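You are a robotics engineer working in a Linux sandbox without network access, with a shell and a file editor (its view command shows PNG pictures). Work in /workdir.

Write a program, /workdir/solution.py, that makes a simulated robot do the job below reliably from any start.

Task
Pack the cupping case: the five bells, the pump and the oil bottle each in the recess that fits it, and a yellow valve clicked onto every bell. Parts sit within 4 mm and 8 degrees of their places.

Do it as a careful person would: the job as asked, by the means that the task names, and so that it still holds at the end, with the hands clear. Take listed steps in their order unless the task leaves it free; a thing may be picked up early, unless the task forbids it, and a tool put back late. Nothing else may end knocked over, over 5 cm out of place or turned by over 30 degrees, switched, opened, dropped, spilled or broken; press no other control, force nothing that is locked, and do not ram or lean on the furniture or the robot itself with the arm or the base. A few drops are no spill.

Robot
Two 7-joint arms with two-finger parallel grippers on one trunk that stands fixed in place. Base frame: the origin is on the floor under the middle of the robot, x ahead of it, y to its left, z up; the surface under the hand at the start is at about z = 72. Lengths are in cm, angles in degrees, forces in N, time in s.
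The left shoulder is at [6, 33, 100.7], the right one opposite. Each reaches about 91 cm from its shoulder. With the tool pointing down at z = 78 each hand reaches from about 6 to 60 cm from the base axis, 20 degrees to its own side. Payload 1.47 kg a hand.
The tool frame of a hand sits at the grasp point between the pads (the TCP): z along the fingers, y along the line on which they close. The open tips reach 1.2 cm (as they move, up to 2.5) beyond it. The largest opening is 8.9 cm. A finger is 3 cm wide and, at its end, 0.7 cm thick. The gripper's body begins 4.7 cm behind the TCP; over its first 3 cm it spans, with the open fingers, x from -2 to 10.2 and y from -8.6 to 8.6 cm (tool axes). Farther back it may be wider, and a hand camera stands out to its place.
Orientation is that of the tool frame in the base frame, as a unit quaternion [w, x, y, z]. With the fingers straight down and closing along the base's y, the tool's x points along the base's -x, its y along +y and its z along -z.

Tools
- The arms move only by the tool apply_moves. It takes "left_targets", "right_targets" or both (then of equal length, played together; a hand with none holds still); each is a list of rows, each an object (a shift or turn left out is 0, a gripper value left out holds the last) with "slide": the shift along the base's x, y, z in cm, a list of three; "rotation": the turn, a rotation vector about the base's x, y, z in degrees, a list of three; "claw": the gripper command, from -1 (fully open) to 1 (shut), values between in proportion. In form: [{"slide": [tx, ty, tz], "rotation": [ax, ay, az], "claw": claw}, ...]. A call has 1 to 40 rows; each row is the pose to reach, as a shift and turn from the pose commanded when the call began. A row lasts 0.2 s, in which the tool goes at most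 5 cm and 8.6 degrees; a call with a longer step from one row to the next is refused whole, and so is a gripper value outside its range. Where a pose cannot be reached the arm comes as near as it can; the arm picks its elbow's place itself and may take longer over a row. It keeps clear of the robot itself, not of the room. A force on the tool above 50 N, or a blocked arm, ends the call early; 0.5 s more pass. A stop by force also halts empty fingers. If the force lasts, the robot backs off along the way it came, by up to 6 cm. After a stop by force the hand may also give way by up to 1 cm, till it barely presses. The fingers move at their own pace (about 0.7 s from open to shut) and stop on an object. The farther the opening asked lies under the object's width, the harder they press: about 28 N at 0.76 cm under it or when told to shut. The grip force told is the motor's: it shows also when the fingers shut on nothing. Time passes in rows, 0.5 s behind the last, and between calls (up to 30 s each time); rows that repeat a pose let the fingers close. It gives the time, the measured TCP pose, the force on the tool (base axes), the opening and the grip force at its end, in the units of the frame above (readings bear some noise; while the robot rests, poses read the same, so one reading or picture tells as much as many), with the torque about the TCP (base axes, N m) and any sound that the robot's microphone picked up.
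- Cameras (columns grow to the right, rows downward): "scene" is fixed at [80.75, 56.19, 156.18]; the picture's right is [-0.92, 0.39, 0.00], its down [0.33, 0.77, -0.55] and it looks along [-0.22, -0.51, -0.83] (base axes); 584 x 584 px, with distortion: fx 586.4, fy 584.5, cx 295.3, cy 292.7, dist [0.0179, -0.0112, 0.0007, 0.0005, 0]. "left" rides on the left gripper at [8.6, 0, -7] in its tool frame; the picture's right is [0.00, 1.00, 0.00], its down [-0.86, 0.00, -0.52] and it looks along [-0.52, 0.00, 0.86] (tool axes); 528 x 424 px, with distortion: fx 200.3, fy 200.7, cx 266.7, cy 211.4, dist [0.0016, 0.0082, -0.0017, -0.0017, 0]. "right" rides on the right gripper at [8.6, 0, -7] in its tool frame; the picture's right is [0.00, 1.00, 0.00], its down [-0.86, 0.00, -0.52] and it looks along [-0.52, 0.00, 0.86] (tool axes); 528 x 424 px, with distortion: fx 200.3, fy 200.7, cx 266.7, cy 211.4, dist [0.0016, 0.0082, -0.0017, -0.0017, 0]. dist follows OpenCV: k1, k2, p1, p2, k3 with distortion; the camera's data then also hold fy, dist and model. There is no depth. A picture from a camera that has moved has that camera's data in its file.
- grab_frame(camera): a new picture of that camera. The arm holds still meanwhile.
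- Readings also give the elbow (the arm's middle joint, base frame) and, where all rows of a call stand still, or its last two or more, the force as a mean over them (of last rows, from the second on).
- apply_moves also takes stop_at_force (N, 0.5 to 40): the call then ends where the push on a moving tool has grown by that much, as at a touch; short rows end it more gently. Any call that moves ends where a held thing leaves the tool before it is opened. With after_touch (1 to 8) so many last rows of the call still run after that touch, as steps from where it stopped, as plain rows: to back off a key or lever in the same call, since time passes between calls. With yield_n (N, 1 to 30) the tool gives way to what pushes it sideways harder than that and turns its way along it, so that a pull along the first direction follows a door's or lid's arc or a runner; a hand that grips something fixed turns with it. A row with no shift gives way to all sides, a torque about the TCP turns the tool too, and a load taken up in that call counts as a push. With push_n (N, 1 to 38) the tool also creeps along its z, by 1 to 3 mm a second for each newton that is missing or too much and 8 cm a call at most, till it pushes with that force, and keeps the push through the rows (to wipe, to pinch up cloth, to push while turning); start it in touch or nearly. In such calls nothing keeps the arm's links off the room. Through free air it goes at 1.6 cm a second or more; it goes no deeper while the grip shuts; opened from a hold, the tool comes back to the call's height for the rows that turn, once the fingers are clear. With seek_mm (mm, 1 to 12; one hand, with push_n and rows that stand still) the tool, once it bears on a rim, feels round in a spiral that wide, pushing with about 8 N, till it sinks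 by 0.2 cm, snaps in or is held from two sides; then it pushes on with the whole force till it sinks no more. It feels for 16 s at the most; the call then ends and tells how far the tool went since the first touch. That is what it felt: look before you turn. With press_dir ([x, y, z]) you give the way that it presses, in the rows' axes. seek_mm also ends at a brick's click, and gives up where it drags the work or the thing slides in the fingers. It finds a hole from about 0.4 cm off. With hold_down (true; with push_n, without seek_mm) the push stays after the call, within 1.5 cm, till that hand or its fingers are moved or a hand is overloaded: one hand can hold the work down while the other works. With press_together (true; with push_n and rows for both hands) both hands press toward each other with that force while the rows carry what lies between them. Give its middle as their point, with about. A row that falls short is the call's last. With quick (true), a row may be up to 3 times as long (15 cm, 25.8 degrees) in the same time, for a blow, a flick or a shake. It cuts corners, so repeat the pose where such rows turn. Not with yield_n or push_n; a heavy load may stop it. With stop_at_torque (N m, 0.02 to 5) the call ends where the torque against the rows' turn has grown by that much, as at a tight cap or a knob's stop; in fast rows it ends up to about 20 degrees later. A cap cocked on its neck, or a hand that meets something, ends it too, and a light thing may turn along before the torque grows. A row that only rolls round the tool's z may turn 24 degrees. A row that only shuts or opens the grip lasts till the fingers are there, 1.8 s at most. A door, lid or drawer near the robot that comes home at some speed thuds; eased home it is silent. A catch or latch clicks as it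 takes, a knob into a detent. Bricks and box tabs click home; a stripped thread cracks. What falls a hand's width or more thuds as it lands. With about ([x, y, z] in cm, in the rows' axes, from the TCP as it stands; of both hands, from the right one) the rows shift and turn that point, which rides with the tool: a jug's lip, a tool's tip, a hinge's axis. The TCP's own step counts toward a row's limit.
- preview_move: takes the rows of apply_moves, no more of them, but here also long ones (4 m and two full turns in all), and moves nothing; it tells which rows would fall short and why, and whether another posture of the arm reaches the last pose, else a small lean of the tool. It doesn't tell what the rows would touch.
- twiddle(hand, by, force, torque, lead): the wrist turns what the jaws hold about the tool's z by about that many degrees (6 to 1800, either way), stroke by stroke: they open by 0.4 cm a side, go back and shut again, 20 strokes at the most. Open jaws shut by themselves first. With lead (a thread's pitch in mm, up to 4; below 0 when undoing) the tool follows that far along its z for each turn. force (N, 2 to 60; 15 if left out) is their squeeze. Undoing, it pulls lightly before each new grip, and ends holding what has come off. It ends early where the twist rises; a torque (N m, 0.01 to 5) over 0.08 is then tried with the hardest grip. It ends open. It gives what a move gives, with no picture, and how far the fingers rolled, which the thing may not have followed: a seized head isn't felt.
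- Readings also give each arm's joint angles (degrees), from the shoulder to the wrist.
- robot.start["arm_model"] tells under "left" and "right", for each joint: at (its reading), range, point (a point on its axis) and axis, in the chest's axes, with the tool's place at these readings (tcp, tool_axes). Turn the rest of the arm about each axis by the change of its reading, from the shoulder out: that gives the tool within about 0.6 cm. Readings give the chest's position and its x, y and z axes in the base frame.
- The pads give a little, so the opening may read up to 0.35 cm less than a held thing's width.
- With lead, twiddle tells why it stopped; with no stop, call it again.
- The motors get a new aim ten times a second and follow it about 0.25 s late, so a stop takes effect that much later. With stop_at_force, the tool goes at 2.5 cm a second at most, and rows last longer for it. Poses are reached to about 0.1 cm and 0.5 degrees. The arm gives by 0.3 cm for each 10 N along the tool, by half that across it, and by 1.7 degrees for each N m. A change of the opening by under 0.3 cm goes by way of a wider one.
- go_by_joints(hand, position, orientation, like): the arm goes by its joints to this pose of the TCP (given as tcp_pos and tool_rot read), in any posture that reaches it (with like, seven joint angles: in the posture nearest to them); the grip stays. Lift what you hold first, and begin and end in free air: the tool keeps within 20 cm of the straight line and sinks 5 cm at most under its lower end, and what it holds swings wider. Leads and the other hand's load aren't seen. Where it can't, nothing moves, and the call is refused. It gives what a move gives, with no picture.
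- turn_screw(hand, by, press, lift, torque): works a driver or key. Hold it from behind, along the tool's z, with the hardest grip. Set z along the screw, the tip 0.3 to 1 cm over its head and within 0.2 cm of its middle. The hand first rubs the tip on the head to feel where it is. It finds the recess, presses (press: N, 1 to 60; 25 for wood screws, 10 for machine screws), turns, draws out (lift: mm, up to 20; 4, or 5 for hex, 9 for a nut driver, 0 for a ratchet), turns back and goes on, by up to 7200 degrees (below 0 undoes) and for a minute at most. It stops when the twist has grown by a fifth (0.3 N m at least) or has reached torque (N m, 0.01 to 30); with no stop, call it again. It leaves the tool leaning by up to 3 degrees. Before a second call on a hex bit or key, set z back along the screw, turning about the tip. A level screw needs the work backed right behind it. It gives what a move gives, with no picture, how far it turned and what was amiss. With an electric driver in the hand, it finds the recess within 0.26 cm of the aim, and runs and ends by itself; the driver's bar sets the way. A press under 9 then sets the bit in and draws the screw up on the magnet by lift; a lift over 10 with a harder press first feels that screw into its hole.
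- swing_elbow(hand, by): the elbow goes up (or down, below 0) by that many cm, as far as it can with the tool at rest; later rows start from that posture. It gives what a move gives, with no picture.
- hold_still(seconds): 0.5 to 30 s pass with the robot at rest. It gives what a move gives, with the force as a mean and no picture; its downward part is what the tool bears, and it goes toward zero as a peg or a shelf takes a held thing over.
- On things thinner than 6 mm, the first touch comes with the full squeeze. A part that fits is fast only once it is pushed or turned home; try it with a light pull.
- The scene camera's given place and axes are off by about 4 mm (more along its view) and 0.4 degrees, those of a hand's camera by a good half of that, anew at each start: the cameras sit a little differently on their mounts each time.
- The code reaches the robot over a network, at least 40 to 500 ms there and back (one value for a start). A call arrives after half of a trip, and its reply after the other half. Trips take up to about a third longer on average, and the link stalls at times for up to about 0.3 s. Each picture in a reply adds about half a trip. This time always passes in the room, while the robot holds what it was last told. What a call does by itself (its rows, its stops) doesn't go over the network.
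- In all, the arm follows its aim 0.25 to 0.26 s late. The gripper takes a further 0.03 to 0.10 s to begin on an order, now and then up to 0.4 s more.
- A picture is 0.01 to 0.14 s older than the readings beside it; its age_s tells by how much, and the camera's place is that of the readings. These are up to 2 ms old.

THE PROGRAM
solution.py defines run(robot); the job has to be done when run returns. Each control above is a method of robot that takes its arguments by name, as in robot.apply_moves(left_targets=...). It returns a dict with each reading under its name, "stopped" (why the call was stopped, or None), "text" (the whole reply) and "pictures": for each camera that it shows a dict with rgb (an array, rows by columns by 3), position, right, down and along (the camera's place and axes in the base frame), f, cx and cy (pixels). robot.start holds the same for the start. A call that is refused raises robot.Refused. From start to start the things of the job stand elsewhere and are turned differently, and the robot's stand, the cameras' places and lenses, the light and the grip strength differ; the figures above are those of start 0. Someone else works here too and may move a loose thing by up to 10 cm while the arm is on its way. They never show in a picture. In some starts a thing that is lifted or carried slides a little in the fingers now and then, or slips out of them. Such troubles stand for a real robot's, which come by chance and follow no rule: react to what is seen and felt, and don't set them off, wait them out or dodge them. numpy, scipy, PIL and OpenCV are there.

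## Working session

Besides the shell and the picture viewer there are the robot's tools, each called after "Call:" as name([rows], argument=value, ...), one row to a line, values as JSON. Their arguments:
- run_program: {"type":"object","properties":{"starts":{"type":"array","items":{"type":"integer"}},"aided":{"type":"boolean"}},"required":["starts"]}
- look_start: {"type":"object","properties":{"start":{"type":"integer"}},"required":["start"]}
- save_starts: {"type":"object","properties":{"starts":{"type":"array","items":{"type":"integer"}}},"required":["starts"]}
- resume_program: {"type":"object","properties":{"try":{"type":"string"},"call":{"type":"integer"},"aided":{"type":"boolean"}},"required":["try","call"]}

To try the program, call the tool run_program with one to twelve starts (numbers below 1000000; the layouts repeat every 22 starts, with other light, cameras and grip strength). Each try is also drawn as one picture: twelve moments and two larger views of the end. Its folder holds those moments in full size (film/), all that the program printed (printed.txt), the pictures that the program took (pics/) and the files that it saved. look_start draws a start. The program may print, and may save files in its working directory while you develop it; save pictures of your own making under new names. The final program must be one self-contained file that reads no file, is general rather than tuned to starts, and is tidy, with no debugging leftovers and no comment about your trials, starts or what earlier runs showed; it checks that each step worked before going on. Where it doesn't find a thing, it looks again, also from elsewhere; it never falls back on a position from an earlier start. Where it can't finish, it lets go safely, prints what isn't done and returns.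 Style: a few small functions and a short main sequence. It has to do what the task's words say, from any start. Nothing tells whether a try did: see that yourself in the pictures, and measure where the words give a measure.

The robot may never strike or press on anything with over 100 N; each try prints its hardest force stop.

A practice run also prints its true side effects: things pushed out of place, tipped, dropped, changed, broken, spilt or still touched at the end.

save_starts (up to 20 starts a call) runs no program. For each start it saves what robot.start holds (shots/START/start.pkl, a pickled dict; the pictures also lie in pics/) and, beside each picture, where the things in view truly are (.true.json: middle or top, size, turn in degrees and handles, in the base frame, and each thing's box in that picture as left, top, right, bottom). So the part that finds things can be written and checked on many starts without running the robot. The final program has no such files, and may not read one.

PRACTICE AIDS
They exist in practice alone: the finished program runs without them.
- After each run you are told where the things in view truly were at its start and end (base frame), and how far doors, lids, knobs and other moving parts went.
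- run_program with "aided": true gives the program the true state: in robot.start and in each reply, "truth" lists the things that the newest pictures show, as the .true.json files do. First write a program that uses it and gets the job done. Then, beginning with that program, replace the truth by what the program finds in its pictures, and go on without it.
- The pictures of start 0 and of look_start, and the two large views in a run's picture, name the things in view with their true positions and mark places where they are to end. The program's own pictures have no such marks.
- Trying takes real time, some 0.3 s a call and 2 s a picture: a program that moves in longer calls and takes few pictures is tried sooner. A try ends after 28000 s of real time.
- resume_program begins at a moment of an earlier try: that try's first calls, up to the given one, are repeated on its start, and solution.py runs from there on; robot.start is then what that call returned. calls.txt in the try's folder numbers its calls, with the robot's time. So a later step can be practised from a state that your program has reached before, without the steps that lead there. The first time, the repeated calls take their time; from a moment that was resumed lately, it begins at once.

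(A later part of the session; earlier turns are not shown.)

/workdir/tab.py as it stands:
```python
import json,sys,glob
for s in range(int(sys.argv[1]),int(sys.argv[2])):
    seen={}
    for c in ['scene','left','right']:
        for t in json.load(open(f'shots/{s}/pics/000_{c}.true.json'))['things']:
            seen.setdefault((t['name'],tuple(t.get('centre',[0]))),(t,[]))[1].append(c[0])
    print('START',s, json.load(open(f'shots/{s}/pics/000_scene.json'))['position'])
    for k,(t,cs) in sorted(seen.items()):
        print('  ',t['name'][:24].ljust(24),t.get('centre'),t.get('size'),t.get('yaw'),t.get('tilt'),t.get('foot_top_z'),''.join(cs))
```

```bash
cd /workdir; python3 tab.py 11 24
```

```text
START 11 [38.11, -99.15, 156.57]
   cupping case             [67.5, 1.0, 74.2] [28.8, 21.8, 2.6] -90.0 0 [72.9, 75.5] slr
   cupping pump             [50.7, 23.1, 74.1] [15.0, 4.6, 2.5] 91.0 0 [72.9, 75.4] slr
   cupping valve            [37.1, 16.6, 73.2] [1.9, 1.9, 2.5] -124.0 0 [72.0, 74.5] slr
   cupping valve            [38.8, -3.5, 73.2] [1.9, 1.9, 2.5] 9.0 0 [72.0, 74.5] slr
   cupping valve            [47.0, -20.2, 74.1] [1.9, 1.9, 2.5] 32.0 0 [72.9, 75.4] slr
   cupping valve            [48.5, 7.6, 74.1] [1.9, 1.9, 2.5] 114.0 0 [72.9, 75.4] slr
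   cupping valve            [85.4, -14.3, 73.2] [1.9, 1.9, 2.5] 22.0 0 [72.0, 74.5] slr
   cupping work board       [63.5, 1.0, 72.4] [58.0, 34.0, 0.9] -90.0 0 [72.0, 72.9] slr
   large cupping bell       [84.1, 33.1, 75.2] [5.1, 5.1, 6.4] -130.0 0 [72.0, 78.4] slr
   largest cupping bell     [74.7, -20.6, 76.1] [5.8, 5.8, 6.4] 84.0 0 [72.9, 79.3] slr
   medium cupping bell      [67.8, 24.4, 76.1] [4.4, 4.4, 6.4] 25.0 0 [72.9, 79.3] slr
   mugwort oil bottle       [60.6, 31.5, 75.2] [2.7, 2.1, 6.5] 9.0 0 [72.0, 78.5] slr
   small cupping bell       [50.0, -1.0, 76.1] [3.7, 3.7, 6.4] -47.0 0 [72.9, 79.3] slr
   smallest cupping bell    [90.4, -19.1, 75.2] [3.0, 3.0, 6.4] -149.0 0 [72.0, 78.4] slr
   yellow t-shirt           [59.6, 45.4, 75.0] None None None None slr
START 12 [73.79, -54.76, 145.2]
   cupping case             [72.5, 11.0, 74.2] [28.8, 21.8, 2.6] -90.0 0 [72.9, 75.5] slr
   cupping pump             [63.9, 35.2, 74.1] [15.0, 4.6, 2.5] -11.0 0 [72.9, 75.4] slr
   cupping valve            [43.3, -1.0, 73.2] [1.9, 1.9, 2.5] 65.0 0 [72.0, 74.5] slr
   cupping valve            [48.4, -5.8, 73.2] [1.9, 1.9, 2.5] 27.0 0 [72.0, 74.5] slr
   cupping valve            [48.9, 6.8, 72.9] [1.9, 1.9, 2.5] 15.0 126 [71.3, 74.5] slr
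   cupping valve            [72.3, -6.6, 74.1] [1.9, 1.9, 2.5] -94.0 0 [72.9, 75.4] slr
   cupping valve            [85.4, 28.7, 74.1] [1.9, 1.9, 2.5] -134.0 0 [72.9, 75.4] slr
   cupping work board       [68.5, 11.0, 72.4] [58.0, 34.0, 0.9] -90.0 0 [72.0, 72.9] slr
   green t-shirt            [63.9, -31.0, 74.6] None None None None slr
   large cupping bell       [77.0, 38.9, 76.1] [5.1, 5.1, 6.4] -55.0 0 [72.9, 79.3] slr
   largest cupping bell     [77.3, -14.7, 76.1] [5.8, 5.8, 6.4] -123.0 0 [72.9, 79.3] slr
   medium cupping bell      [42.5, 25.0, 75.2] [4.4, 4.4, 6.4] -167.0 0 [72.0, 78.4] slr
   mugwort oil bottle       [43.2, 16.1, 75.2] [2.7, 2.1, 6.5] -113.0 0 [72.0, 78.5] slr
   small cupping bell       [61.5, -10.6, 76.1] [3.7, 3.7, 6.4] 6.0 0 [72.9, 79.3] slr
   smallest cupping bell    [58.2, -17.9, 76.1] [3.0, 3.0, 6.4] -177.0 0 [72.9, 79.3] slr
START 13 [76.98, 104.28, 159.19]
   cupping case             [67.5, 6.0, 74.2] [28.8, 21.8, 2.6] -90.0 0 [72.9, 75.5] slr
   cupping pump             [43.6, 29.7, 73.8] [15.0, 4.6, 2.5] -128.0 4 [72.0, 75.6] slr
   cupping valve            [38.1, 4.6, 73.2] [1.9, 1.9, 2.5] 156.0 0 [72.0, 74.5] slr
   cupping valve            [45.3, -4.7, 73.2] [1.9, 1.9, 2.5] -137.0 0 [72.0, 74.5] slr
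   cupping valve            [51.7, -16.3, 74.1] [1.9, 1.9, 2.5] 21.0 0 [72.9, 75.4] slr
   cupping valve            [53.4, 21.5, 74.1] [1.9, 1.9, 2.5] 151.0 0 [72.9, 75.4] slr
   cupping valve            [61.7, -11.2, 74.1] [1.9, 1.9, 2.5] -52.0 0 [72.9, 75.4] slr
   cupping work board       [63.5, 6.0, 72.4] [58.0, 34.0, 0.9] -90.0 0 [72.0, 72.9] slr
   green t-shirt            [58.9, -36.0, 74.6] None None None None slr
   large cupping bell       [65.5, 34.5, 76.1] [5.1, 5.1, 6.4] 176.0 0 [72.9, 79.3] slr
   largest cupping bell     [83.6, -12.7, 75.2] [5.8, 5.8, 6.4] -78.0 0 [72.0, 78.4] slr
   medium cupping bell      [79.4, 26.2, 76.1] [4.4, 4.4, 6.4] 14.0 0 [72.9, 79.3] slr
   mugwort oil bottle       [69.2, 23.6, 76.1] [2.7, 2.1, 6.5] -155.0 0 [72.9, 79.4] slr
   small cupping bell       [42.4, -17.8, 75.2] [3.7, 3.7, 6.4] -45.0 0 [72.0, 78.4] slr
   smallest cupping bell    [72.4, -26.3, 73.4] [3.0, 3.0, 6.4] 11.0 91 [71.5, 75.3] slr
START 14 [102.93, -74.18, 174.89]
   cupping case             [67.5, 6.0, 74.2] [28.8, 21.8, 2.6] -90.0 0 [72.9, 75.5] slr
   cupping pump             [49.8, 10.5, 74.1] [15.0, 4.6, 2.5] -88.0 0 [72.9, 75.4] slr
   cupping valve            [36.0, 12.2, 73.2] [1.9, 1.9, 2.5] 133.0 0 [72.0, 74.5] slr
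   cupping valve            [40.5, 24.1, 73.2] [1.9, 1.9, 2.5] 33.0 0 [72.0, 74.5] slr
   cupping valve            [51.9, 21.6, 74.1] [1.9, 1.9, 2.5] -180.0 0 [72.9, 75.4] slr
   cupping valve            [65.8, -17.3, 74.1] [1.9, 1.9, 2.5] 139.0 0 [72.9, 75.4] slr
   cupping valve            [72.9, -16.1, 74.1] [1.9, 1.9, 2.5] -88.0 0 [72.9, 75.4] slr
   cupping work board       [63.5, 6.0, 72.4] [58.0, 34.0, 0.9] -90.0 0 [72.0, 72.9] slr
   green t-shirt            [58.9, -36.0, 74.6] None None None None slr
   large cupping bell       [70.4, 26.6, 76.1] [5.1, 5.1, 6.4] 168.0 0 [72.9, 79.3] slr
   largest cupping bell     [84.0, -20.1, 75.2] [5.8, 5.8, 6.4] -102.0 0 [72.0, 78.4] slr
   medium cupping bell      [53.8, 26.2, 76.1] [4.4, 4.4, 6.4] 90.0 0 [72.9, 79.3] slr
   mugwort oil bottle       [73.2, 39.2, 73.3] [2.7, 2.1, 6.5] 76.0 90 [72.0, 74.7] slr
   small cupping bell       [49.0, -18.0, 76.1] [3.7, 3.7, 6.4] -14.0 0 [72.9, 79.3] slr
   smallest cupping bell    [58.4, -16.6, 76.1] [3.0, 3.0, 6.4] 149.0 0 [72.9, 79.3] slr
START 15 [68.06, -46.65, 162.24]
   cupping case             [67.5, 6.0, 74.2] [28.8, 21.8, 2.6] -90.0 0 [72.9, 75.5] slr
   cupping pump             [43.0, 24.1, 73.8] [15.0, 4.6, 2.5] -39.0 6 [71.7, 75.8] slr
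   cupping valve            [40.1, 2.2, 73.2] [1.9, 1.9, 2.5] 68.0 0 [72.0, 74.5] slr
   cupping valve            [43.0, -17.4, 73.2] [1.9, 1.9, 2.5] 106.0 0 [72.0, 74.5] slr
   cupping valve            [53.4, 10.5, 74.1] [1.9, 1.9, 2.5] -44.0 0 [72.9, 75.4] slr
   cupping valve            [68.9, 31.1, 74.1] [1.9, 1.9, 2.5] 156.0 0 [72.9, 75.4] slr
   cupping valve            [72.7, 32.2, 74.1] [1.9, 1.9, 2.5] 101.0 0 [72.9, 75.4] slr
   cupping work board       [63.5, 6.0, 72.4] [58.0, 34.0, 0.9] -90.0 0 [72.0, 72.9] slr
   green t-shirt            [58.9, -36.0, 74.6] None None None None slr
   large cupping bell       [59.9, 28.8, 76.1] [5.1, 5.1, 6.4] -114.0 0 [72.9, 79.3] slr
   largest cupping bell     [84.5, 1.9, 75.2] [5.8, 5.8, 6.4] 117.0 0 [72.0, 78.4] slr
   medium cupping bell      [86.6, 13.3, 75.2] [4.4, 4.4, 6.4] -33.0 0 [72.0, 78.4] slr
   mugwort oil bottle       [41.9, 7.2, 73.0] [2.7, 2.1, 6.5] -94.0 90 [72.0, 74.1] slr
   small cupping bell       [41.1, -5.1, 73.8] [3.7, 3.7, 6.4] 86.0 91 [71.1, 76.5] slr
   smallest cupping bell    [54.8, -16.0, 76.1] [3.0, 3.0, 6.4] 92.0 0 [72.9, 79.3] slr
START 16 [86.59, -54.93, 142.82]
   cupping case             [67.5, 6.0, 74.2] [28.8, 21.8, 2.6] -90.0 0 [72.9, 75.5] slr
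   cupping pump             [39.5, 25.7, 73.2] [15.0, 4.6, 2.5] -73.0 0 [72.0, 74.5] slr
   cupping valve            [41.5, -9.0, 73.2] [1.9, 1.9, 2.5] -17.0 0 [72.0, 74.5] slr
   cupping valve            [42.4, 15.1, 73.2] [1.9, 1.9, 2.5] -17.0 0 [72.0, 74.5] slr
   cupping valve            [44.8, -15.7, 72.9] [1.9, 1.9, 2.5] -85.0 90 [71.8, 74.0] slr
   cupping valve            [45.2, 9.4, 73.2] [1.9, 1.9, 2.5] 128.0 0 [72.0, 74.5] slr
   cupping valve            [59.4, 28.0, 74.1] [1.9, 1.9, 2.5] 58.0 0 [72.9, 75.4] slr
   cupping work board       [63.5, 6.0, 72.4] [58.0, 34.0, 0.9] -90.0 0 [72.0, 72.9] slr
   green t-shirt            [58.9, -36.0, 74.6] None None None None slr
   large cupping bell       [52.1, 6.9, 76.1] [5.1, 5.1, 6.4] -98.0 0 [72.9, 79.3] slr
   largest cupping bell     [57.8, -21.9, 76.1] [5.8, 5.8, 6.4] 178.0 0 [72.9, 79.3] slr
   medium cupping bell      [78.3, 32.1, 76.1] [4.4, 4.4, 6.4] 83.0 0 [72.9, 79.3] slr
   mugwort oil bottle       [64.3, 23.8, 76.1] [2.7, 2.1, 6.5] 69.0 0 [72.9, 79.4] slr
   small cupping bell       [68.5, -20.9, 76.1] [3.7, 3.7, 6.4] -93.0 0 [72.9, 79.3] slr
   smallest cupping bell    [75.8, -20.5, 76.1] [3.0, 3.0, 6.4] -172.0 0 [72.9, 79.3] slr
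START 17 [80.38, 58.34, 155.37]
   cupping case             [67.5, 1.0, 74.2] [28.8, 21.8, 2.6] -90.0 0 [72.9, 75.5] slr
   cupping pump             [51.5, 20.5, 74.1] [15.0, 4.6, 2.5] -84.0 0 [72.9, 75.4] slr
   cupping valve            [37.6, 10.3, 73.2] [1.9, 1.9, 2.5] -55.0 0 [72.0, 74.5] slr
   cupping valve            [41.4, 16.1, 73.2] [1.9, 1.9, 2.5] -118.0 0 [72.0, 74.5] slr
   cupping valve            [45.2, 3.1, 73.2] [1.9, 1.9, 2.5] 118.0 0 [72.0, 74.5] slr
   cupping valve            [47.8, -4.2, 74.1] [1.9, 1.9, 2.5] 134.0 0 [72.9, 75.4] slr
   cupping valve            [54.0, 7.9, 74.1] [1.9, 1.9, 2.5] -94.0 0 [72.9, 75.4] slr
   cupping work board       [63.5, 1.0, 72.4] [58.0, 34.0, 0.9] -90.0 0 [72.0, 72.9] slr
   green t-shirt            [58.9, -41.0, 74.6] None None None None slr
   large cupping bell       [73.0, 24.6, 76.1] [5.1, 5.1, 6.4] -95.0 0 [72.9, 79.3] slr
   largest cupping bell     [73.0, -18.2, 76.1] [5.8, 5.8, 6.4] -165.0 0 [72.9, 79.3] slr
   medium cupping bell      [87.3, 31.0, 74.1] [4.4, 4.4, 6.4] 28.0 111 [70.9, 77.4] slr
   mugwort oil bottle       [60.8, 23.1, 76.1] [2.7, 2.1, 6.5] -136.0 0 [72.9, 79.4] slr
   small cupping bell       [63.8, -19.5, 76.1] [3.7, 3.7, 6.4] -19.0 0 [72.9, 79.3] slr
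   smallest cupping bell    [50.8, 3.4, 76.1] [3.0, 3.0, 6.4] 66.0 0 [72.9, 79.3] slr
   yellow t-shirt           [59.6, 45.4, 75.0] None None None None slr
START 18 [77.34, -70.79, 140.06]
   cupping case             [67.5, -4.0, 74.2] [28.8, 21.8, 2.6] -90.0 0 [72.9, 75.5] slr
   cupping pump             [47.6, 14.8, 74.1] [15.0, 4.6, 2.5] -89.0 0 [72.9, 75.4] slr
   cupping valve            [36.2, -4.2, 73.2] [1.9, 1.9, 2.5] 1.0 0 [72.0, 74.5] slr
   cupping valve            [39.0, -12.6, 73.2] [1.9, 1.9, 2.5] 97.0 0 [72.0, 74.5] slr
   cupping valve            [43.5, -7.4, 72.9] [1.9, 1.9, 2.5] 87.0 90 [71.6, 74.2] slr
   cupping valve            [66.7, -35.5, 72.9] [1.9, 1.9, 2.5] -146.0 126 [71.1, 74.7] slr
   cupping valve            [83.4, 4.4, 72.9] [1.9, 1.9, 2.5] 96.0 90 [71.8, 74.0] slr
   cupping work board       [63.5, -4.0, 72.4] [58.0, 34.0, 0.9] -90.0 0 [72.0, 72.9] slr
   large cupping bell       [56.9, 23.2, 76.1] [5.1, 5.1, 6.4] -118.0 0 [72.9, 79.3] slr
   largest cupping bell     [66.0, -24.9, 76.1] [5.8, 5.8, 6.4] -133.0 0 [72.9, 79.3] slr
   medium cupping bell      [78.9, 22.9, 76.1] [4.4, 4.4, 6.4] 166.0 0 [72.9, 79.3] slr
   mugwort oil bottle       [76.1, 16.6, 76.1] [2.7, 2.1, 6.5] -154.0 0 [72.9, 79.4] slr
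   small cupping bell       [40.8, -3.9, 73.8] [3.7, 3.7, 6.4] 55.0 91 [71.4, 76.2] slr
   smallest cupping bell    [47.3, -17.9, 76.1] [3.0, 3.0, 6.4] -154.0 0 [72.9, 79.3] slr
   yellow t-shirt           [59.6, 40.4, 75.0] None None None None slr
START 19 [89.81, -79.98, 171.85]
   cupping case             [67.5, 6.0, 74.2] [28.8, 21.8, 2.6] -90.0 0 [72.9, 75.5] slr
   cupping pump             [43.8, 19.5, 73.9] [15.0, 4.6, 2.5] 171.0 5 [72.0, 75.8] slr
   cupping valve            [40.6, 6.7, 73.2] [1.9, 1.9, 2.5] -128.0 0 [72.0, 74.5] slr
   cupping valve            [44.8, -13.8, 72.9] [1.9, 1.9, 2.5] 86.0 90 [71.8, 74.0] slr
   cupping valve            [47.0, -21.7, 74.1] [1.9, 1.9, 2.5] -121.0 0 [72.9, 75.4] slr
   cupping valve            [57.4, -17.5, 74.1] [1.9, 1.9, 2.5] 96.0 0 [72.9, 75.4] slr
   cupping valve            [64.9, -15.0, 74.1] [1.9, 1.9, 2.5] -75.0 0 [72.9, 75.4] slr
   cupping work board       [63.5, 6.0, 72.4] [58.0, 34.0, 0.9] -90.0 0 [72.0, 72.9] slr
   green t-shirt            [58.9, -36.0, 74.6] None None None None slr
   large cupping bell       [49.5, 30.4, 76.1] [5.1, 5.1, 6.4] 46.0 0 [72.9, 79.3] slr
   largest cupping bell     [88.6, 8.0, 75.2] [5.8, 5.8, 6.4] -97.0 0 [72.0, 78.4] slr
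   medium cupping bell      [73.3, 33.2, 76.1] [4.4, 4.4, 6.4] 134.0 0 [72.9, 79.3] slr
   mugwort oil bottle       [58.0, 24.5, 76.1] [2.7, 2.1, 6.5] -53.0 0 [72.9, 79.4] slr
   small cupping bell       [52.2, -18.9, 76.1] [3.7, 3.7, 6.4] -165.0 0 [72.9, 79.3] slr
   smallest cupping bell    [85.0, -11.6, 73.4] [3.0, 3.0, 6.4] -91.0 91 [71.5, 75.3] slr
START 20 [40.01, 96.37, 176.21]
   cupping case             [67.5, 11.0, 74.2] [28.8, 21.8, 2.6] -90.0 0 [72.9, 75.5] slr
   cupping pump             [51.5, 30.5, 74.1] [15.0, 4.6, 2.5] -84.0 0 [72.9, 75.4] slr
   cupping valve            [46.8, 13.4, 74.1] [1.9, 1.9, 2.5] -55.0 0 [72.9, 75.4] slr
   cupping valve            [53.9, -1.3, 74.1] [1.9, 1.9, 2.5] 49.0 0 [72.9, 75.4] slr
   cupping valve            [57.8, 35.8, 74.1] [1.9, 1.9, 2.5] 75.0 0 [72.9, 75.4] slr
   cupping valve            [69.7, 31.3, 74.1] [1.9, 1.9, 2.5] 41.0 0 [72.9, 75.4] slr
   cupping valve            [72.0, -16.8, 74.1] [1.9, 1.9, 2.5] -125.0 0 [72.9, 75.4] slr
   cupping work board       [63.5, 11.0, 72.4] [58.0, 34.0, 0.9] -90.0 0 [72.0, 72.9] slr
   green t-shirt            [58.9, -31.0, 74.6] None None None None slr
   large cupping bell       [42.9, 36.2, 75.2] [5.1, 5.1, 6.4] -19.0 0 [72.0, 78.4] slr
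   largest cupping bell     [83.2, -8.5, 75.7] [5.8, 5.8, 6.4] -115.0 10 [71.8, 79.5] slr
   medium cupping bell      [79.6, 33.8, 76.1] [4.4, 4.4, 6.4] -144.0 0 [72.9, 79.3] slr
   mugwort oil bottle       [65.8, 36.7, 76.1] [2.7, 2.1, 6.5] -46.0 0 [72.9, 79.4] slr
   small cupping bell       [53.1, -17.7, 76.1] [3.7, 3.7, 6.4] -54.0 0 [72.9, 79.3] slr
   smallest cupping bell    [62.3, -14.5, 76.1] [3.0, 3.0, 6.4] 56.0 0 [72.9, 79.3] slr
START 21 [84.3, 60.68, 151.71]
   cupping case             [67.5, 11.0, 74.2] [28.8, 21.8, 2.6] -90.0 0 [72.9, 75.5] slr
   cupping pump             [49.4, 32.9, 74.1] [15.0, 4.6, 2.5] -101.0 0 [72.9, 75.4] slr
   cupping valve            [41.1, 12.3, 73.2] [1.9, 1.9, 2.5] -123.0 0 [72.0, 74.5] slr
   cupping valve            [47.1, 4.6, 74.1] [1.9, 1.9, 2.5] -52.0 0 [72.9, 75.4] slr
   cupping valve            [60.3, -16.4, 74.1] [1.9, 1.9, 2.5] -77.0 0 [72.9, 75.4] slr
   cupping valve            [65.1, -19.3, 73.2] [1.9, 1.9, 2.5] -129.0 0 [72.0, 74.5] slr
   cupping valve            [84.4, 18.8, 73.2] [1.9, 1.9, 2.5] -99.0 0 [72.0, 74.5] slr
   cupping work board       [63.5, 11.0, 72.4] [58.0, 34.0, 0.9] -90.0 0 [72.0, 72.9] slr
   green t-shirt            [58.9, -31.0, 74.6] None None None None slr
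   large cupping bell       [61.2, 35.8, 76.1] [5.1, 5.1, 6.4] -122.0 0 [72.9, 79.3] slr
   largest cupping bell     [86.8, 3.7, 75.2] [5.8, 5.8, 6.4] -2.0 0 [72.0, 78.4] slr
   medium cupping bell      [77.7, 31.4, 76.1] [4.4, 4.4, 6.4] -72.0 0 [72.9, 79.3] slr
   mugwort oil bottle       [50.7, 22.2, 76.1] [2.7, 2.1, 6.5] 158.0 0 [72.9, 79.4] slr
   small cupping bell       [43.6, -1.4, 75.2] [3.7, 3.7, 6.4] 15.0 0 [72.0, 78.4] slr
   smallest cupping bell    [51.1, -10.3, 76.1] [3.0, 3.0, 6.4] -46.0 0 [72.9, 79.3] slr
START 22 [84.9, 76.46, 131.12]
   cupping case             [72.5, 11.0, 74.2] [28.8, 21.8, 2.6] -90.0 0 [72.9, 75.5] slr
   cupping pump             [52.0, 25.4, 74.1] [15.0, 4.6, 2.5] 168.0 0 [72.9, 75.4] slr
   cupping valve            [47.8, -3.4, 73.2] [1.9, 1.9, 2.5] 82.0 0 [72.0, 74.5] slr
   cupping valve            [55.9, -11.7, 74.1] [1.9, 1.9, 2.5] 25.0 0 [72.9, 75.4] slr
   cupping valve            [59.4, 5.4, 74.1] [1.9, 1.9, 2.5] -87.0 0 [72.9, 75.4] slr
   cupping valve            [71.3, 34.2, 74.1] [1.9, 1.9, 2.5] 96.0 0 [72.9, 75.4] slr
   cupping valve            [72.9, -6.3, 74.1] [1.9, 1.9, 2.5] 168.0 0 [72.9, 75.4] slr
   cupping work board       [68.5, 11.0, 72.4] [58.0, 34.0, 0.9] -90.0 0 [72.0, 72.9] slr
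   green t-shirt            [63.9, -31.0, 74.6] None None None None slr
   large cupping bell       [49.6, 36.8, 75.7] [5.1, 5.1, 6.4] -81.0 14 [71.9, 79.5] slr
   largest cupping bell     [70.7, -14.7, 76.1] [5.8, 5.8, 6.4] -76.0 0 [72.9, 79.3] slr
   medium cupping bell      [79.2, 36.9, 76.1] [4.4, 4.4, 6.4] 83.0 0 [72.9, 79.3] slr
   mugwort oil bottle       [45.0, 4.9, 75.2] [2.7, 2.1, 6.5] 153.0 0 [72.0, 78.5] slr
   small cupping bell       [62.6, -10.4, 76.1] [3.7, 3.7, 6.4] 40.0 0 [72.9, 79.3] slr
   smallest cupping bell    [90.4, 16.5, 75.2] [3.0, 3.0, 6.4] -107.0 0 [72.0, 78.4] slr
START 23 [65.78, 88.01, 135.9]
   cupping case             [67.5, 11.0, 74.2] [28.8, 21.8, 2.6] -90.0 0 [72.9, 75.5] slr
   cupping pump             [41.7, 27.2, 73.7] [15.0, 4.6, 2.5] 18.0 5 [71.8, 75.7] slr
   cupping valve            [41.7, 14.6, 73.2] [1.9, 1.9, 2.5] -17.0 0 [72.0, 74.5] slr
   cupping valve            [44.5, 19.8, 72.9] [1.9, 1.9, 2.5] -87.0 90 [71.6, 74.2] slr
   cupping valve            [47.2, -13.6, 74.1] [1.9, 1.9, 2.5] -64.0 0 [72.9, 75.4] slr
   cupping valve            [50.2, 6.3, 74.1] [1.9, 1.9, 2.5] 85.0 0 [72.9, 75.4] slr
   cupping valve            [61.6, -6.7, 74.1] [1.9, 1.9, 2.5] 117.0 0 [72.9, 75.4] slr
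   cupping work board       [63.5, 11.0, 72.4] [58.0, 34.0, 0.9] -90.0 0 [72.0, 72.9] slr
   folded child's t-shirt   [84.0, -33.9, 75.1] [18.9, 22.9, 2.1] -89.0 0 [74.1, 76.2] slr
   green t-shirt            [58.9, -31.0, 74.6] None None None None slr
   large cupping bell       [83.2, 34.0, 75.6] [5.1, 5.1, 6.4] -89.0 11 [72.0, 79.3] slr
   largest cupping bell     [64.2, -15.5, 76.1] [5.8, 5.8, 6.4] -9.0 0 [72.9, 79.3] slr
   medium cupping bell      [73.9, 46.6, 74.2] [4.4, 4.4, 6.4] 22.0 91 [71.3, 77.0] slr
   mugwort oil bottle       [41.8, 2.2, 73.3] [2.7, 2.1, 6.5] -44.0 90 [72.0, 74.7] slr
   small cupping bell       [53.5, -12.1, 76.1] [3.7, 3.7, 6.4] -13.0 0 [72.9, 79.3] slr
   smallest cupping bell    [42.1, -5.1, 73.4] [3.0, 3.0, 6.4] -88.0 91 [71.2, 75.6] slr
```

```bash
cd /workdir; mkdir -p v; cat > mont.py <<'E'
import sys,cv2,numpy as np
out=sys.argv[1]; cols=int(sys.argv[2]); sc=float(sys.argv[3]); fs=sys.argv[4:]
ims=[]
for f in fs:
    im=cv2.imread(f); im=cv2.resize(im,None,fx=sc,fy=sc,interpolation=cv2.INTER_CUBIC if sc>1 else cv2.INTER_AREA)
    cv2.putText(im,f[-32:],(3,12),0,0.4,(0,255,0),1); ims.append(im)
H=max(i.shape[0] for i in ims);W=max(i.shape[1] for i in ims)
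rows=(len(ims)+cols-1)//cols
M=np.zeros((rows*H,cols*W,3),np.uint8)
for k,i in enumerate(ims): M[k//cols*H:k//cols*H+i.shape[0],k%cols*W:k%cols*W+i.shape[1]]=i
cv2.imwrite(out,M)
E
python3 mont.py v/m1.png 3 1 shots/{2,3,4,6,8,11}/pics/000_scene.png; python3 mont.py v/m2.png 3 1 shots/{2,3,4,6,8,11}/pics/000_left.png
```

```text
(no output)
```

View /workdir/v/m1.png

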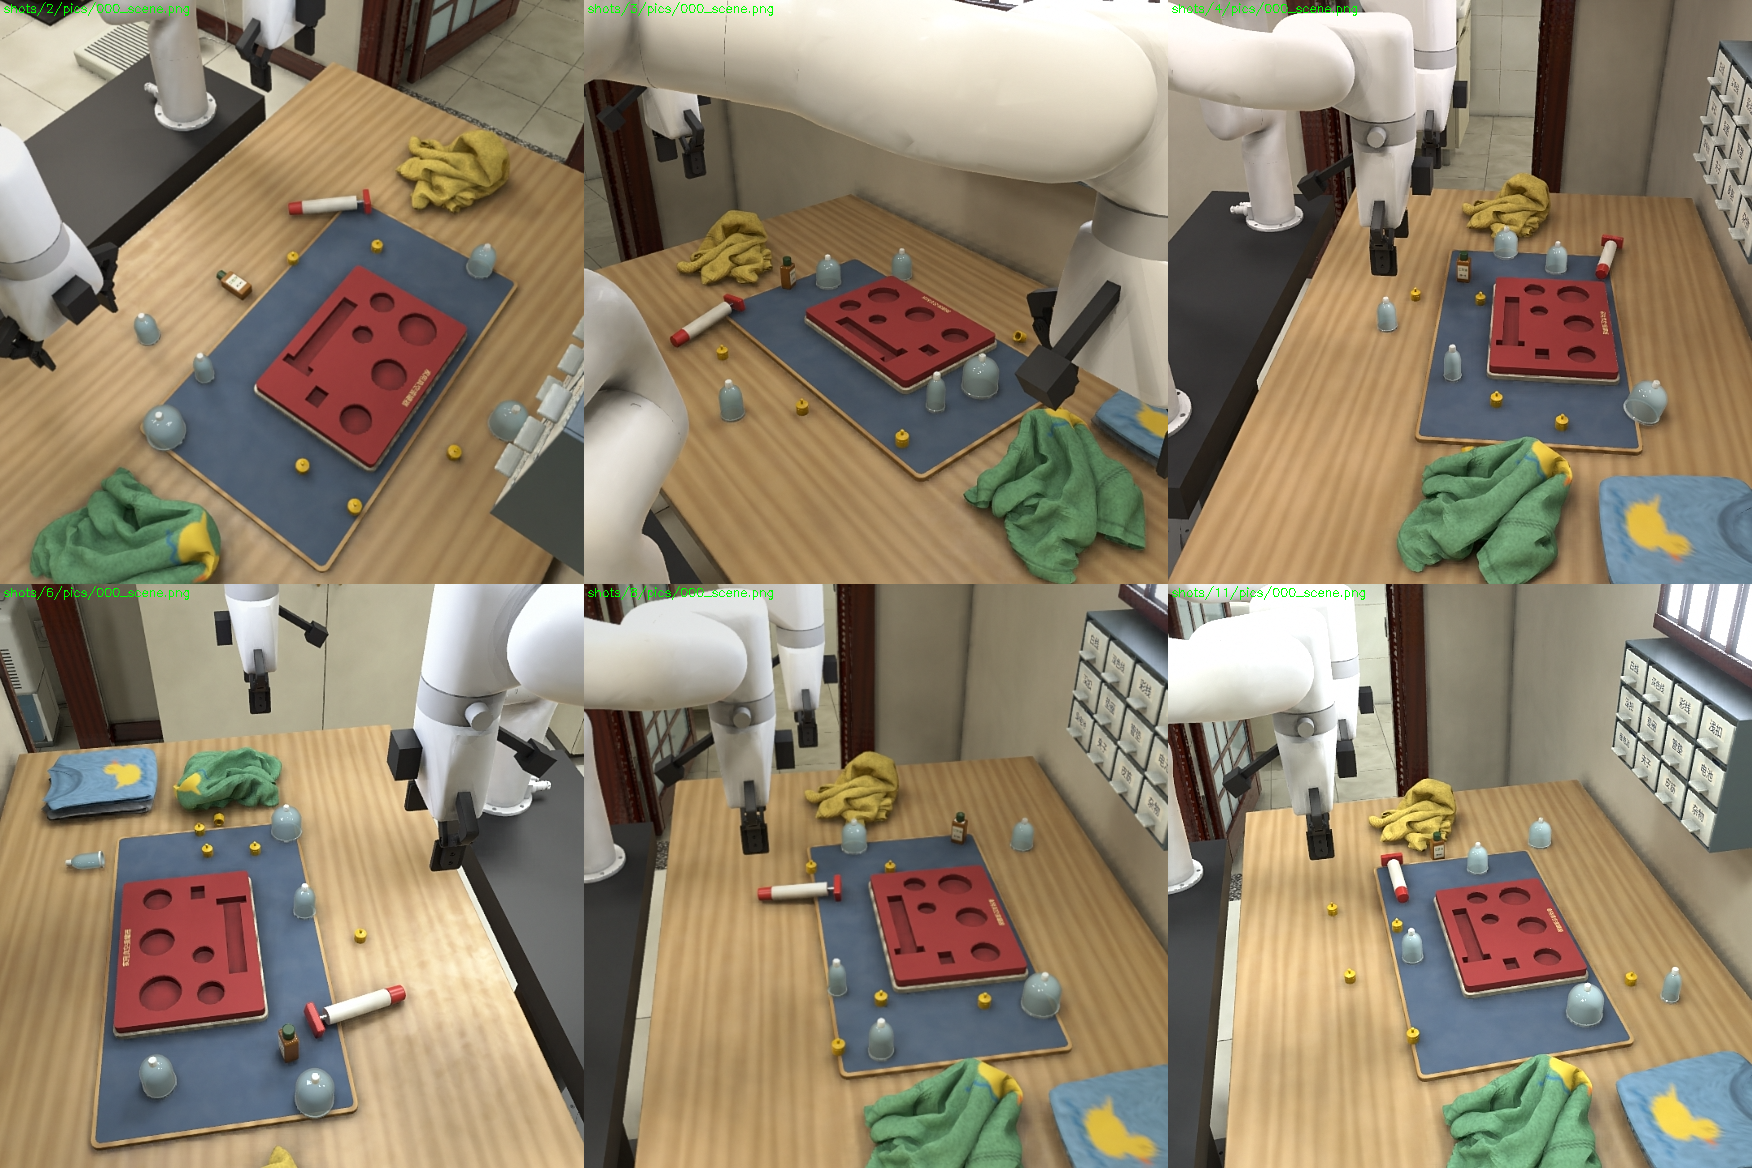

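View /workdir/v/m2.png

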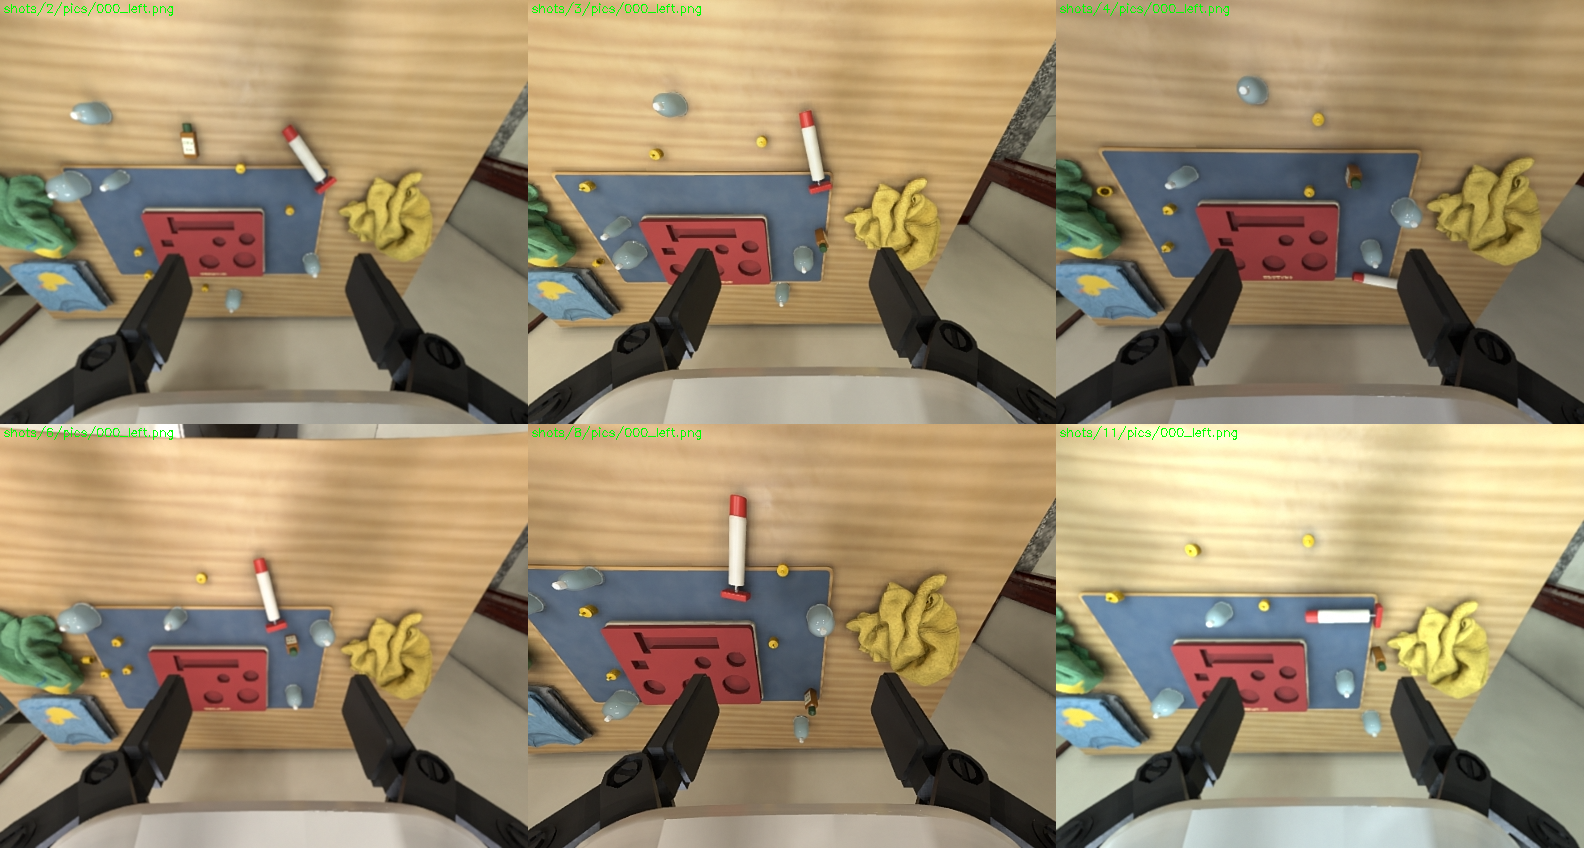

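```bash
cd /workdir; cat > solution.py <<'E'
import numpy as np, pickle, os, sys, time
from scipy.spatial.transform import Rotation as Rot
def frame(az,tilt):
    a,t=np.radians([az,tilt]); h=np.array([np.cos(a),np.sin(a),0]); u=np.array([0,0,1.])
    z=h*np.sin(t)-u*np.cos(t); x=h*np.cos(t)+u*np.sin(t)
    return np.column_stack([x,np.cross(z,x),z])
def quat(R): q=Rot.from_matrix(R).as_quat(); return [float(q[3]),*map(float,q[:3])]
def pose(r,h):
    q=r[h+'_tool_rot']; return np.array(r[h+'_tcp_pos']),Rot.from_quat([*q[1:],q[0]]).as_matrix()
class B:
    def __init__(s,robot): s.robot=robot; s.r=robot.start; s.log=[]
    def move(s,h,p,R,claw=None,**k):
        p0,R0=pose(s.r,h); d=np.array(p)-p0; w=Rot.from_matrix(R@R0.T).as_rotvec(degrees=True)
        n=int(max(1,np.ceil(np.linalg.norm(d)/4),np.ceil(np.linalg.norm(w)/8)))
        rows=[dict(slide=list(d*i/n),rotation=list(w*i/n),**({} if claw is None else {'claw':claw})) for i in range(1,n+1)]
        s.r=s.robot.apply_moves(**{h+'_targets':rows},**k)
        p1,R1=pose(s.r,h); print('move',h,np.round(p,1),'err',np.round(p1-p,2),np.round(Rot.from_matrix(R1@R.T).as_rotvec(degrees=True),2),s.r['stopped'],s.r[h+'_joint angles'],list(s.r.get('pictures',{})))
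    def pic(s,c):
        r=s.robot.grab_frame(camera=c); s.log.append(r); return r
def run(robot):
    print(os.getcwd(), os.listdir('.'), os.path.exists('/workdir/tab.py'), [a for a in dir(robot) if a[0]!='_'])
    b=B(robot); T=robot.start['truth']; print(type(T), T if isinstance(T,dict) else T[:2])
    for h,sg in (('left',1),('right',-1)):
        b.r=robot.go_by_joints(hand=h,position=[45,sg*33,100],orientation=quat(frame(0,20)),like=[0,0,0,100,0,80,0])
        print(b.r['text'])
    r=b.pic('scene'); print(r['text'], r.keys())
    things=T if isinstance(T,list) else T['things']
    for h,sg in (('left',1),('right',-1)):
        for t in things:
            if 'shirt' in t['name'] or 'board' in t['name']: continue
            c=np.array(t['centre'])
            if (c[1]>3)!=(sg>0): continue
            az=np.degrees(np.arctan2(c[1]-33*sg,c[0]-6))
            d=np.hypot(c[1]-33*sg,c[0]-6)
            R=frame(az,30 if d<78 else 42)
            p=c-R[:,0]*2; p[2]=85 if 'valve' not in t['name'] else 83
            print(t['name'])
            b.move(h,p,R); b.pic(h)
        b.move(h,[45,sg*33,100],frame(0,20))
    print(b.r['text'])
    pickle.dump(b.log,open('log.pkl','wb'))
E
```

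```text
(no output)
```

Call:
run_program(starts=[1], aided=true)

```text
start 1: the program ran to its end; ended at 48 s after 31 calls; force stops 0; side effects: none; picture: runs/004_start1/film.png
truly, at the start (base frame, cm): largest cupping bell middle [64.2, -15.5, 76.1], turned -9.0 degrees; large cupping bell middle [83.2, 34.0, 75.6], turned -89.0 degrees; medium cupping bell middle [73.9, 46.6, 74.2], turned 22.0 degrees; small cupping bell middle [53.5, -12.1, 76.1], turned -13.0 degrees; smallest cupping bell middle [42.1, -5.1, 73.4], turned -88.0 degrees; cupping pump middle [41.7, 27.2, 73.7], turned 18.0 degrees; mugwort oil bottle middle [41.8, 2.2, 73.3], turned -44.0 degrees; cupping valve middle [41.7, 14.6, 73.2], turned -17.0 degrees; cupping valve middle [50.2, 6.3, 74.1], turned 85.0 degrees; cupping valve middle [47.2, -13.6, 74.1], turned -64.0 degrees; cupping valve middle [44.5, 19.8, 72.9], turned -87.0 degrees; cupping valve middle [61.6, -6.7, 74.1], turned 117.0 degrees; green t-shirt middle [58.9, -31.0, 74.6]; cupping work board middle [63.5, 11.0, 72.4], turned -90.0 degrees; cupping case middle [67.5, 11.0, 74.2], turned -90.0 degrees; folded child's t-shirt middle [84.0, -33.9, 75.1], turned -89.0 degrees
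truly, at the end (base frame, cm): largest cupping bell middle [64.2, -15.5, 76.1], turned -9.0 degrees; large cupping bell middle [83.2, 34.0, 75.6], turned -89.0 degrees; medium cupping bell middle [73.9, 46.6, 74.2], turned 22.0 degrees; small cupping bell middle [53.5, -12.1, 76.1], turned -13.0 degrees; smallest cupping bell middle [42.1, -5.1, 73.4], turned -88.0 degrees; cupping pump middle [41.7, 27.2, 73.7], turned 18.0 degrees; mugwort oil bottle middle [41.8, 2.2, 73.3], turned -44.0 degrees; cupping valve middle [41.7, 14.6, 73.2], turned -17.0 degrees; cupping valve middle [50.2, 6.3, 74.1], turned 85.0 degrees; cupping valve middle [47.2, -13.6, 74.1], turned -64.0 degrees; cupping valve middle [44.5, 19.8, 72.9], turned -87.0 degrees; cupping valve middle [61.6, -6.7, 74.1], turned 117.0 degrees; green t-shirt middle [58.9, -31.0, 74.6]; yellow t-shirt middle [59.6, 55.4, 75.0]; cupping work board middle [63.5, 11.0, 72.4], turned -90.0 degrees; cupping case middle [67.5, 11.0, 74.2], turned -90.0 degrees
truly, parts that move: spare pegs drawer slides from 0 (shut) to 90 (open) mm: 0 at the start, 0 to 0 on the way, 0 at the end
.02] [ 0.15 -0.01  0.24] None [9.4, -24.9, 3.4, 177.5, 11.4, -2.7, -7.7] []
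cupping valve
move left [40.2 15.4 83. ] err [ 0.23 -0.05 -0.26] [ 0.13  0.04 -0.  ] None [31.6, -6.9, -2.3, 168.6, 6.9, -11.7, -5.2] []
cupping valve
move left [48.7  7.2 83. ] err [-0.44  0.23  0.27] [-0.16  0.1  -0.01] None [26.7, 8.5, 1.3, 147.1, -15.4, -5.8, 12.7] []
cupping valve
move left [42.9 20.4 83. ] err [ 0.16 -0.11  0.1 ] [-0.12  0.06 -0.17] None [42.1, -6.9, -14.7, 166.2, 31.2, -10.9, -24.3] []
cupping case
move left [65.9 11.6 85. ] err [ 0.21 -0.05 -0.01] [ 0.19 -0.14  0.2 ] None [7.1, 26.9, 11.3, 115.0, -22.2, 9.1, 17.3] []
move left [ 45  33 100] err [ 0.2   0.08 -0.38] [-0.17 -0.04 -0.38] None [-9.5, -31.2, 8.5, 147.3, 7.5, 43.8, -6.3] []
largest cupping bell
move right [ 62.5 -16.   85. ] err [-0.04 -0.05 -0.12] [-0.16  0.11  0.25] None [48.9, 22.9, -28.6, 123.5, 46.7, 9.0, -36.5] []
small cupping bell
move right [ 51.9 -12.8  85. ] err [-0.37 -0.04  0.25] [ 0.19 -0.27 -0.18] None [62.0, 7.2, -31.4, 144.3, 39.1, -0.6, -30.9] []
smallest cupping bell
move right [40.7 -6.2 85. ] err [ 0.25 -0.27 -0.06] [-0.02  0.1   0.12] None [56.1, -3.4, -24.2, 157.5, -22.3, -4.6, 16.5] []
mugwort oil bottle
move right [40.6  1.  85. ] err [-0.11  0.27  0.18] [-0.13  0.01 -0.01] None [71.0, 4.0, -22.7, 148.5, 17.7, -2.2, -13.6] []
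cupping valve
move right [ 45.6 -14.3  83. ] err [ 0.21  0.15 -0.21] [ 0.25 -0.24 -0.05] None [38.0, 1.7, -14.5, 158.3, -7.4, -10.4, 6.1] []
cupping valve
move right [60.  -7.4 83. ] err [-0.05  0.21 -0.06] [-0.07  0.17 -0.2 ] None [20.5, 23.2, 3.5, 124.8, -12.2, 2.3, 10.3] []
move right [ 45 -33 100] err [-0.22 -0.32  0.14] [ 0.15 -0.04  0.49] None [-1.4, -32.0, 0.7, 147.2, 1.4, 44.8, -2.0] []
time_s: 48.0
left_tcp_pos: [45.19, 33.08, 99.63]
left_tool_rot: [0.002, 0.985, -0.003, 0.174]
left_ft_force: [0.1, -0.4, 0.2]
left_moment: [0.03, 0.0, 0.03]
left_width: 8.88
left_finger_force: 0.0
left_joint angles: [-9.5, -31.2, 8.5, 147.3, 7.5, 43.8, -6.3]
left_elbow: [-4.37, 30.51, 128.72]
right_tcp_pos: [44.78, -33.32, 100.14]
right_tool_rot: [-0.002, 0.985, 0.004, 0.174]
right_ft_force: [-0.3, -0.3, -0.2]
right_moment: [0.01, -0.03, 0.02]
right_width: 8.88
right_finger_force: 0.0
right_joint angles: [-1.4, -32.0, 0.7, 147.2, 1.4, 44.8, -2.0]
right_elbow: [-4.73, -33.02, 128.17]
right joints allow a turn about the tool's z of: [220.0, -220.0]
chest position: [-0.02, 0.01, 100.71]
chest axes: [[1.0, -0.0001, 0.0001], [0.0001, 1.0, 0.0], [-0.0001, 0.0, 1.0]]
```

```bash
cd /workdir; ls runs/004_start1 runs/004_start1/pics | head -60; head -c 6000 runs/004_start1/printed.txt; cat runs/004_start1/calls.txt | head
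```

```text
runs/004_start1:
calls.txt
film
film.png
log.pkl
pics
printed.txt
solution.py

runs/004_start1/pics:
000_left.json
000_left.png
000_right.json
000_right.png
000_scene.json
000_scene.png
004_scene.json
004_scene.png
006_left.json
006_left.png
009_left.json
009_left.png
011_left.json
011_left.png
014_left.json
014_left.png
016_left.json
016_left.png
018_left.json
018_left.png
021_left.json
021_left.png
025_right.json
025_right.png
027_right.json
027_right.png
030_right.json
030_right.png
032_right.json
032_right.png
034_right.json
034_right.png
037_right.json
037_right.png
/workdir/runs/004_start1 ['.link', 'solution.py', 'printed.txt', 'pics'] True ['Refused', 'start']
<class 'list'> [{'name': 'largest cupping bell', 'centre': [64.2, -15.5, 76.1], 'size': [5.8, 5.8, 6.4], 'yaw': -9.0, 'tilt': 0, 'foot_top_z': [72.9, 79.3]}, {'name': 'large cupping bell', 'centre': [83.2, 34.0, 75.6], 'size': [5.1, 5.1, 6.4], 'yaw': -89.0, 'tilt': 11, 'foot_top_z': [72.0, 79.3]}]
time_s: 4.3
left_tcp_pos: [45.0, 32.95, 100.05]
left_tool_rot: [0.0, 0.985, 0.001, 0.175]
left_ft_force: [-0.1, -0.1, 0.0]
left_moment: [0.03, 0.03, 0.02]
left_width: 8.88
left_finger_force: 0.0
left_joint angles: [44.6, -40.8, -38.5, 145.2, -35.1, 52.5, 27.2]
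left_elbow: [-3.25, 46.78, 125.66]
right_tcp_pos: [48.52, -28.71, 99.46]
right_tool_rot: [0.0, 0.0, 1.0, 0.0]
right_ft_force: [0.4, -0.8, -0.2]
right_moment: [0.03, 0.01, -0.02]
right_width: 8.88
right_finger_force: 0.1
right_joint angles: [77.4, -22.8, -63.3, 121.3, -21.5, 70.8, -156.6]
right_elbow: [8.55, -43.23, 128.62]
chest position: [-0.01, 0.01, 100.71]
chest axes: [[1.0, 0.0, 0.0], [0.0, 1.0, 0.0], [0.0, 0.0, 1.0]]
time_s: 8.8
left_tcp_pos: [45.01, 32.97, 100.05]
left_tool_rot: [0.0, 0.985, 0.0, 0.175]
left_ft_force: [0.4, -0.5, -0.8]
left_moment: [0.0, 0.03, -0.01]
left_width: 8.88
left_finger_force: 0.1
left_joint angles: [44.6, -40.8, -38.6, 145.1, -35.1, 52.5, 27.1]
left_elbow: [-3.25, 46.78, 125.66]
right_tcp_pos: [44.99, -32.98, 100.04]
right_tool_rot: [0.0, 0.985, -0.001, 0.173]
right_ft_force: [-0.2, -0.3, 0.1]
right_moment: [-0.02, 0.02, -0.06]
right_width: 8.88
right_finger_force: 0.0
right_joint angles: [44.4, -40.5, -38.3, 145.1, -34.7, 52.5, 26.9]
right_elbow: [-2.83, -46.64, 125.47]
chest position: [-0.01, 0.01, 100.71]
chest axes: [[1.0, 0.0, 0.0], [0.0, 1.0, 0.0], [0.0, 0.0, 1.0]]
taken dict_keys(['stopped', 'text', 'taken', 'truth', 'pictures'])
large cupping bell
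move left [81.5 34.  85. ] err [ 0.14 -0.05  0.13] [0.15 0.34 0.01] None [24.8, 53.1, -35.8, 77.7, 47.6, 31.8, -26.6] []
medium cupping bell
move left [72.2 46.3 85. ] err [ 0.23 -0.25 -0.26] [-0.24 -0.3  -0.11] None [22.7, 39.8, -36.6, 101.5, 54.9, 21.6, -37.5] []
cupping pump
move left [40.  27.5 85. ] err [-0.49  0.28  0.02] [ 0.15 -0.01  0.24] None [9.4, -24.9, 3.4, 177.5, 11.4, -2.7, -7.7] []
cupping valve
move left [40.2 15.4 83. ] err [ 0.23 -0.05 -0.26] [ 0.13  0.04 -0.  ] None [31.6, -6.9, -2.3, 168.6, 6.9, -11.7, -5.2] []
cupping valve
move left [48.7  7.2 83. ] err [-0.44  0.23  0.27] [-0.16  0.1  -0.01] None [26.7, 8.5, 1.3, 147.1, -15.4, -5.8, 12.7] []
cupping valve
move left [42.9 20.4 83. ] err [ 0.16 -0.11  0.1 ] [-0.12  0.06 -0.17] None [42.1, -6.9, -14.7, 166.2, 31.2, -10.9, -24.3] []
cupping case
move left [65.9 11.6 85. ] err [ 0.21 -0.05 -0.01] [ 0.19 -0.14  0.2 ] None [7.1, 26.9, 11.3, 115.0, -22.2, 9.1, 17.3] []
move left [ 45  33 100] err [ 0.2   0.08 -0.38] [-0.17 -0.04 -0.38] None [-9.5, -31.2, 8.5, 147.3, 7.5, 43.8, -6.3] []
largest cupping bell
move right [ 62.5 -16.   85. ] err [-0.04 -0.05 -0.12] [-0.16  0.11  0.25] None [48.9, 22.9, -28.6, 123.5, 46.7, 9.0, -36.5] []
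small cupping bell
move right [ 51.9 -12.8  85. ] err [-0.37 -0.04  0.25] [ 0.19 -0.27 -0.18] None [62.0, 7.2, -31.4, 144.3, 39.1, -0.6, -30.9] []
smallest cupping bell
move right [40.7 -6.2 85. ] err [ 0.25 -0.27 -0.06] [-0.02  0.1   0.12] None [56.1, -3.4, -24.2, 157.5, -22.3, -4.6, 16.5] []
mugwort oil bottle
move right [40.6  1.  85. ] err [-0.11  0.27  0.18] [-0.13  0.01 -0.01] None [71.0, 4.0, -22.7, 148.5, 17.7, -2.2, -13.6] []
cupping valve
move right [ 45.6 -14.3  83. ] err [ 0.21  0.15 -0.21] [ 0.25 -0.24 -0.05] None [38.0, 1.7, -14.5, 158.3, -7.4, -10.4, 6.1] []
cupping valve
move right [60.  -7.4 83. ] err [-0.05  0.21 -0.06] [-0.07  0.17 -0.2 ] None [20.5, 23.2, 3.5, 124.8, -12.2, 2.3, 10.3] []
move right [ 45 -33 100] err [-0.22 -0.32  0.14] [ 0.15 -0.04  0.49] None [-1.4, -32.0, 0.7, 147.2, 1.4, 44.8, -2.0] []
time_s: 48.0
left_tcp_pos: [45.19, 33.08, 99.63]
left_tool_rot: [0.002, 0.985, -0.003, 0.174]
left_ft_force: [0.1, -0.4, 0.2]
left_moment: [0.03, 0.0, 0.03]
left_width: 8.88
left_finger_force: 0.0
left_joint angles: [-9.5, -31.2, 8.5, 147.3, 7.5, 43.8, -6.3]
left_elbow: [-4.37, 30.51, 128.72]
right_tcp_pos: [44.78, -33.32, 100.14]
right_tool_rot: [-0.002, 0.985, 0.004, 0.174]
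right_ft_force: [-0.3, -0.3, -0.2]
right_moment: [0.01, -0.03, 0.02]
right_width: 8.88
right_finger_force: 0.0
right_joint angles: [-1.4, -32.0, 0.7, 147.2, 1.4, 44.8, -2.0]
right_elbow: [-4.73, -33.02, 128.17]
right joints allow a turn about the tool's z of: [220.0, -220.0]
chest position: [-0.02, 0.01, 100.71]
chest axes: [[1.0, -0.0001, 0.0001], [0.0001, 1.0, 0.0], [-0.0001, 0.0, 1.0]]
1 4.3 s go_by_joints
2 8.8 s go_by_joints
3 9.1 s grab_frame
4 12.9 s apply_moves
5 13.1 s grab_frame
6 14.7 s apply_moves
7 15.0 s grab_frame
8 18.7 s apply_moves
9 18.9 s grab_frame
10 20.7 s apply_moves
```

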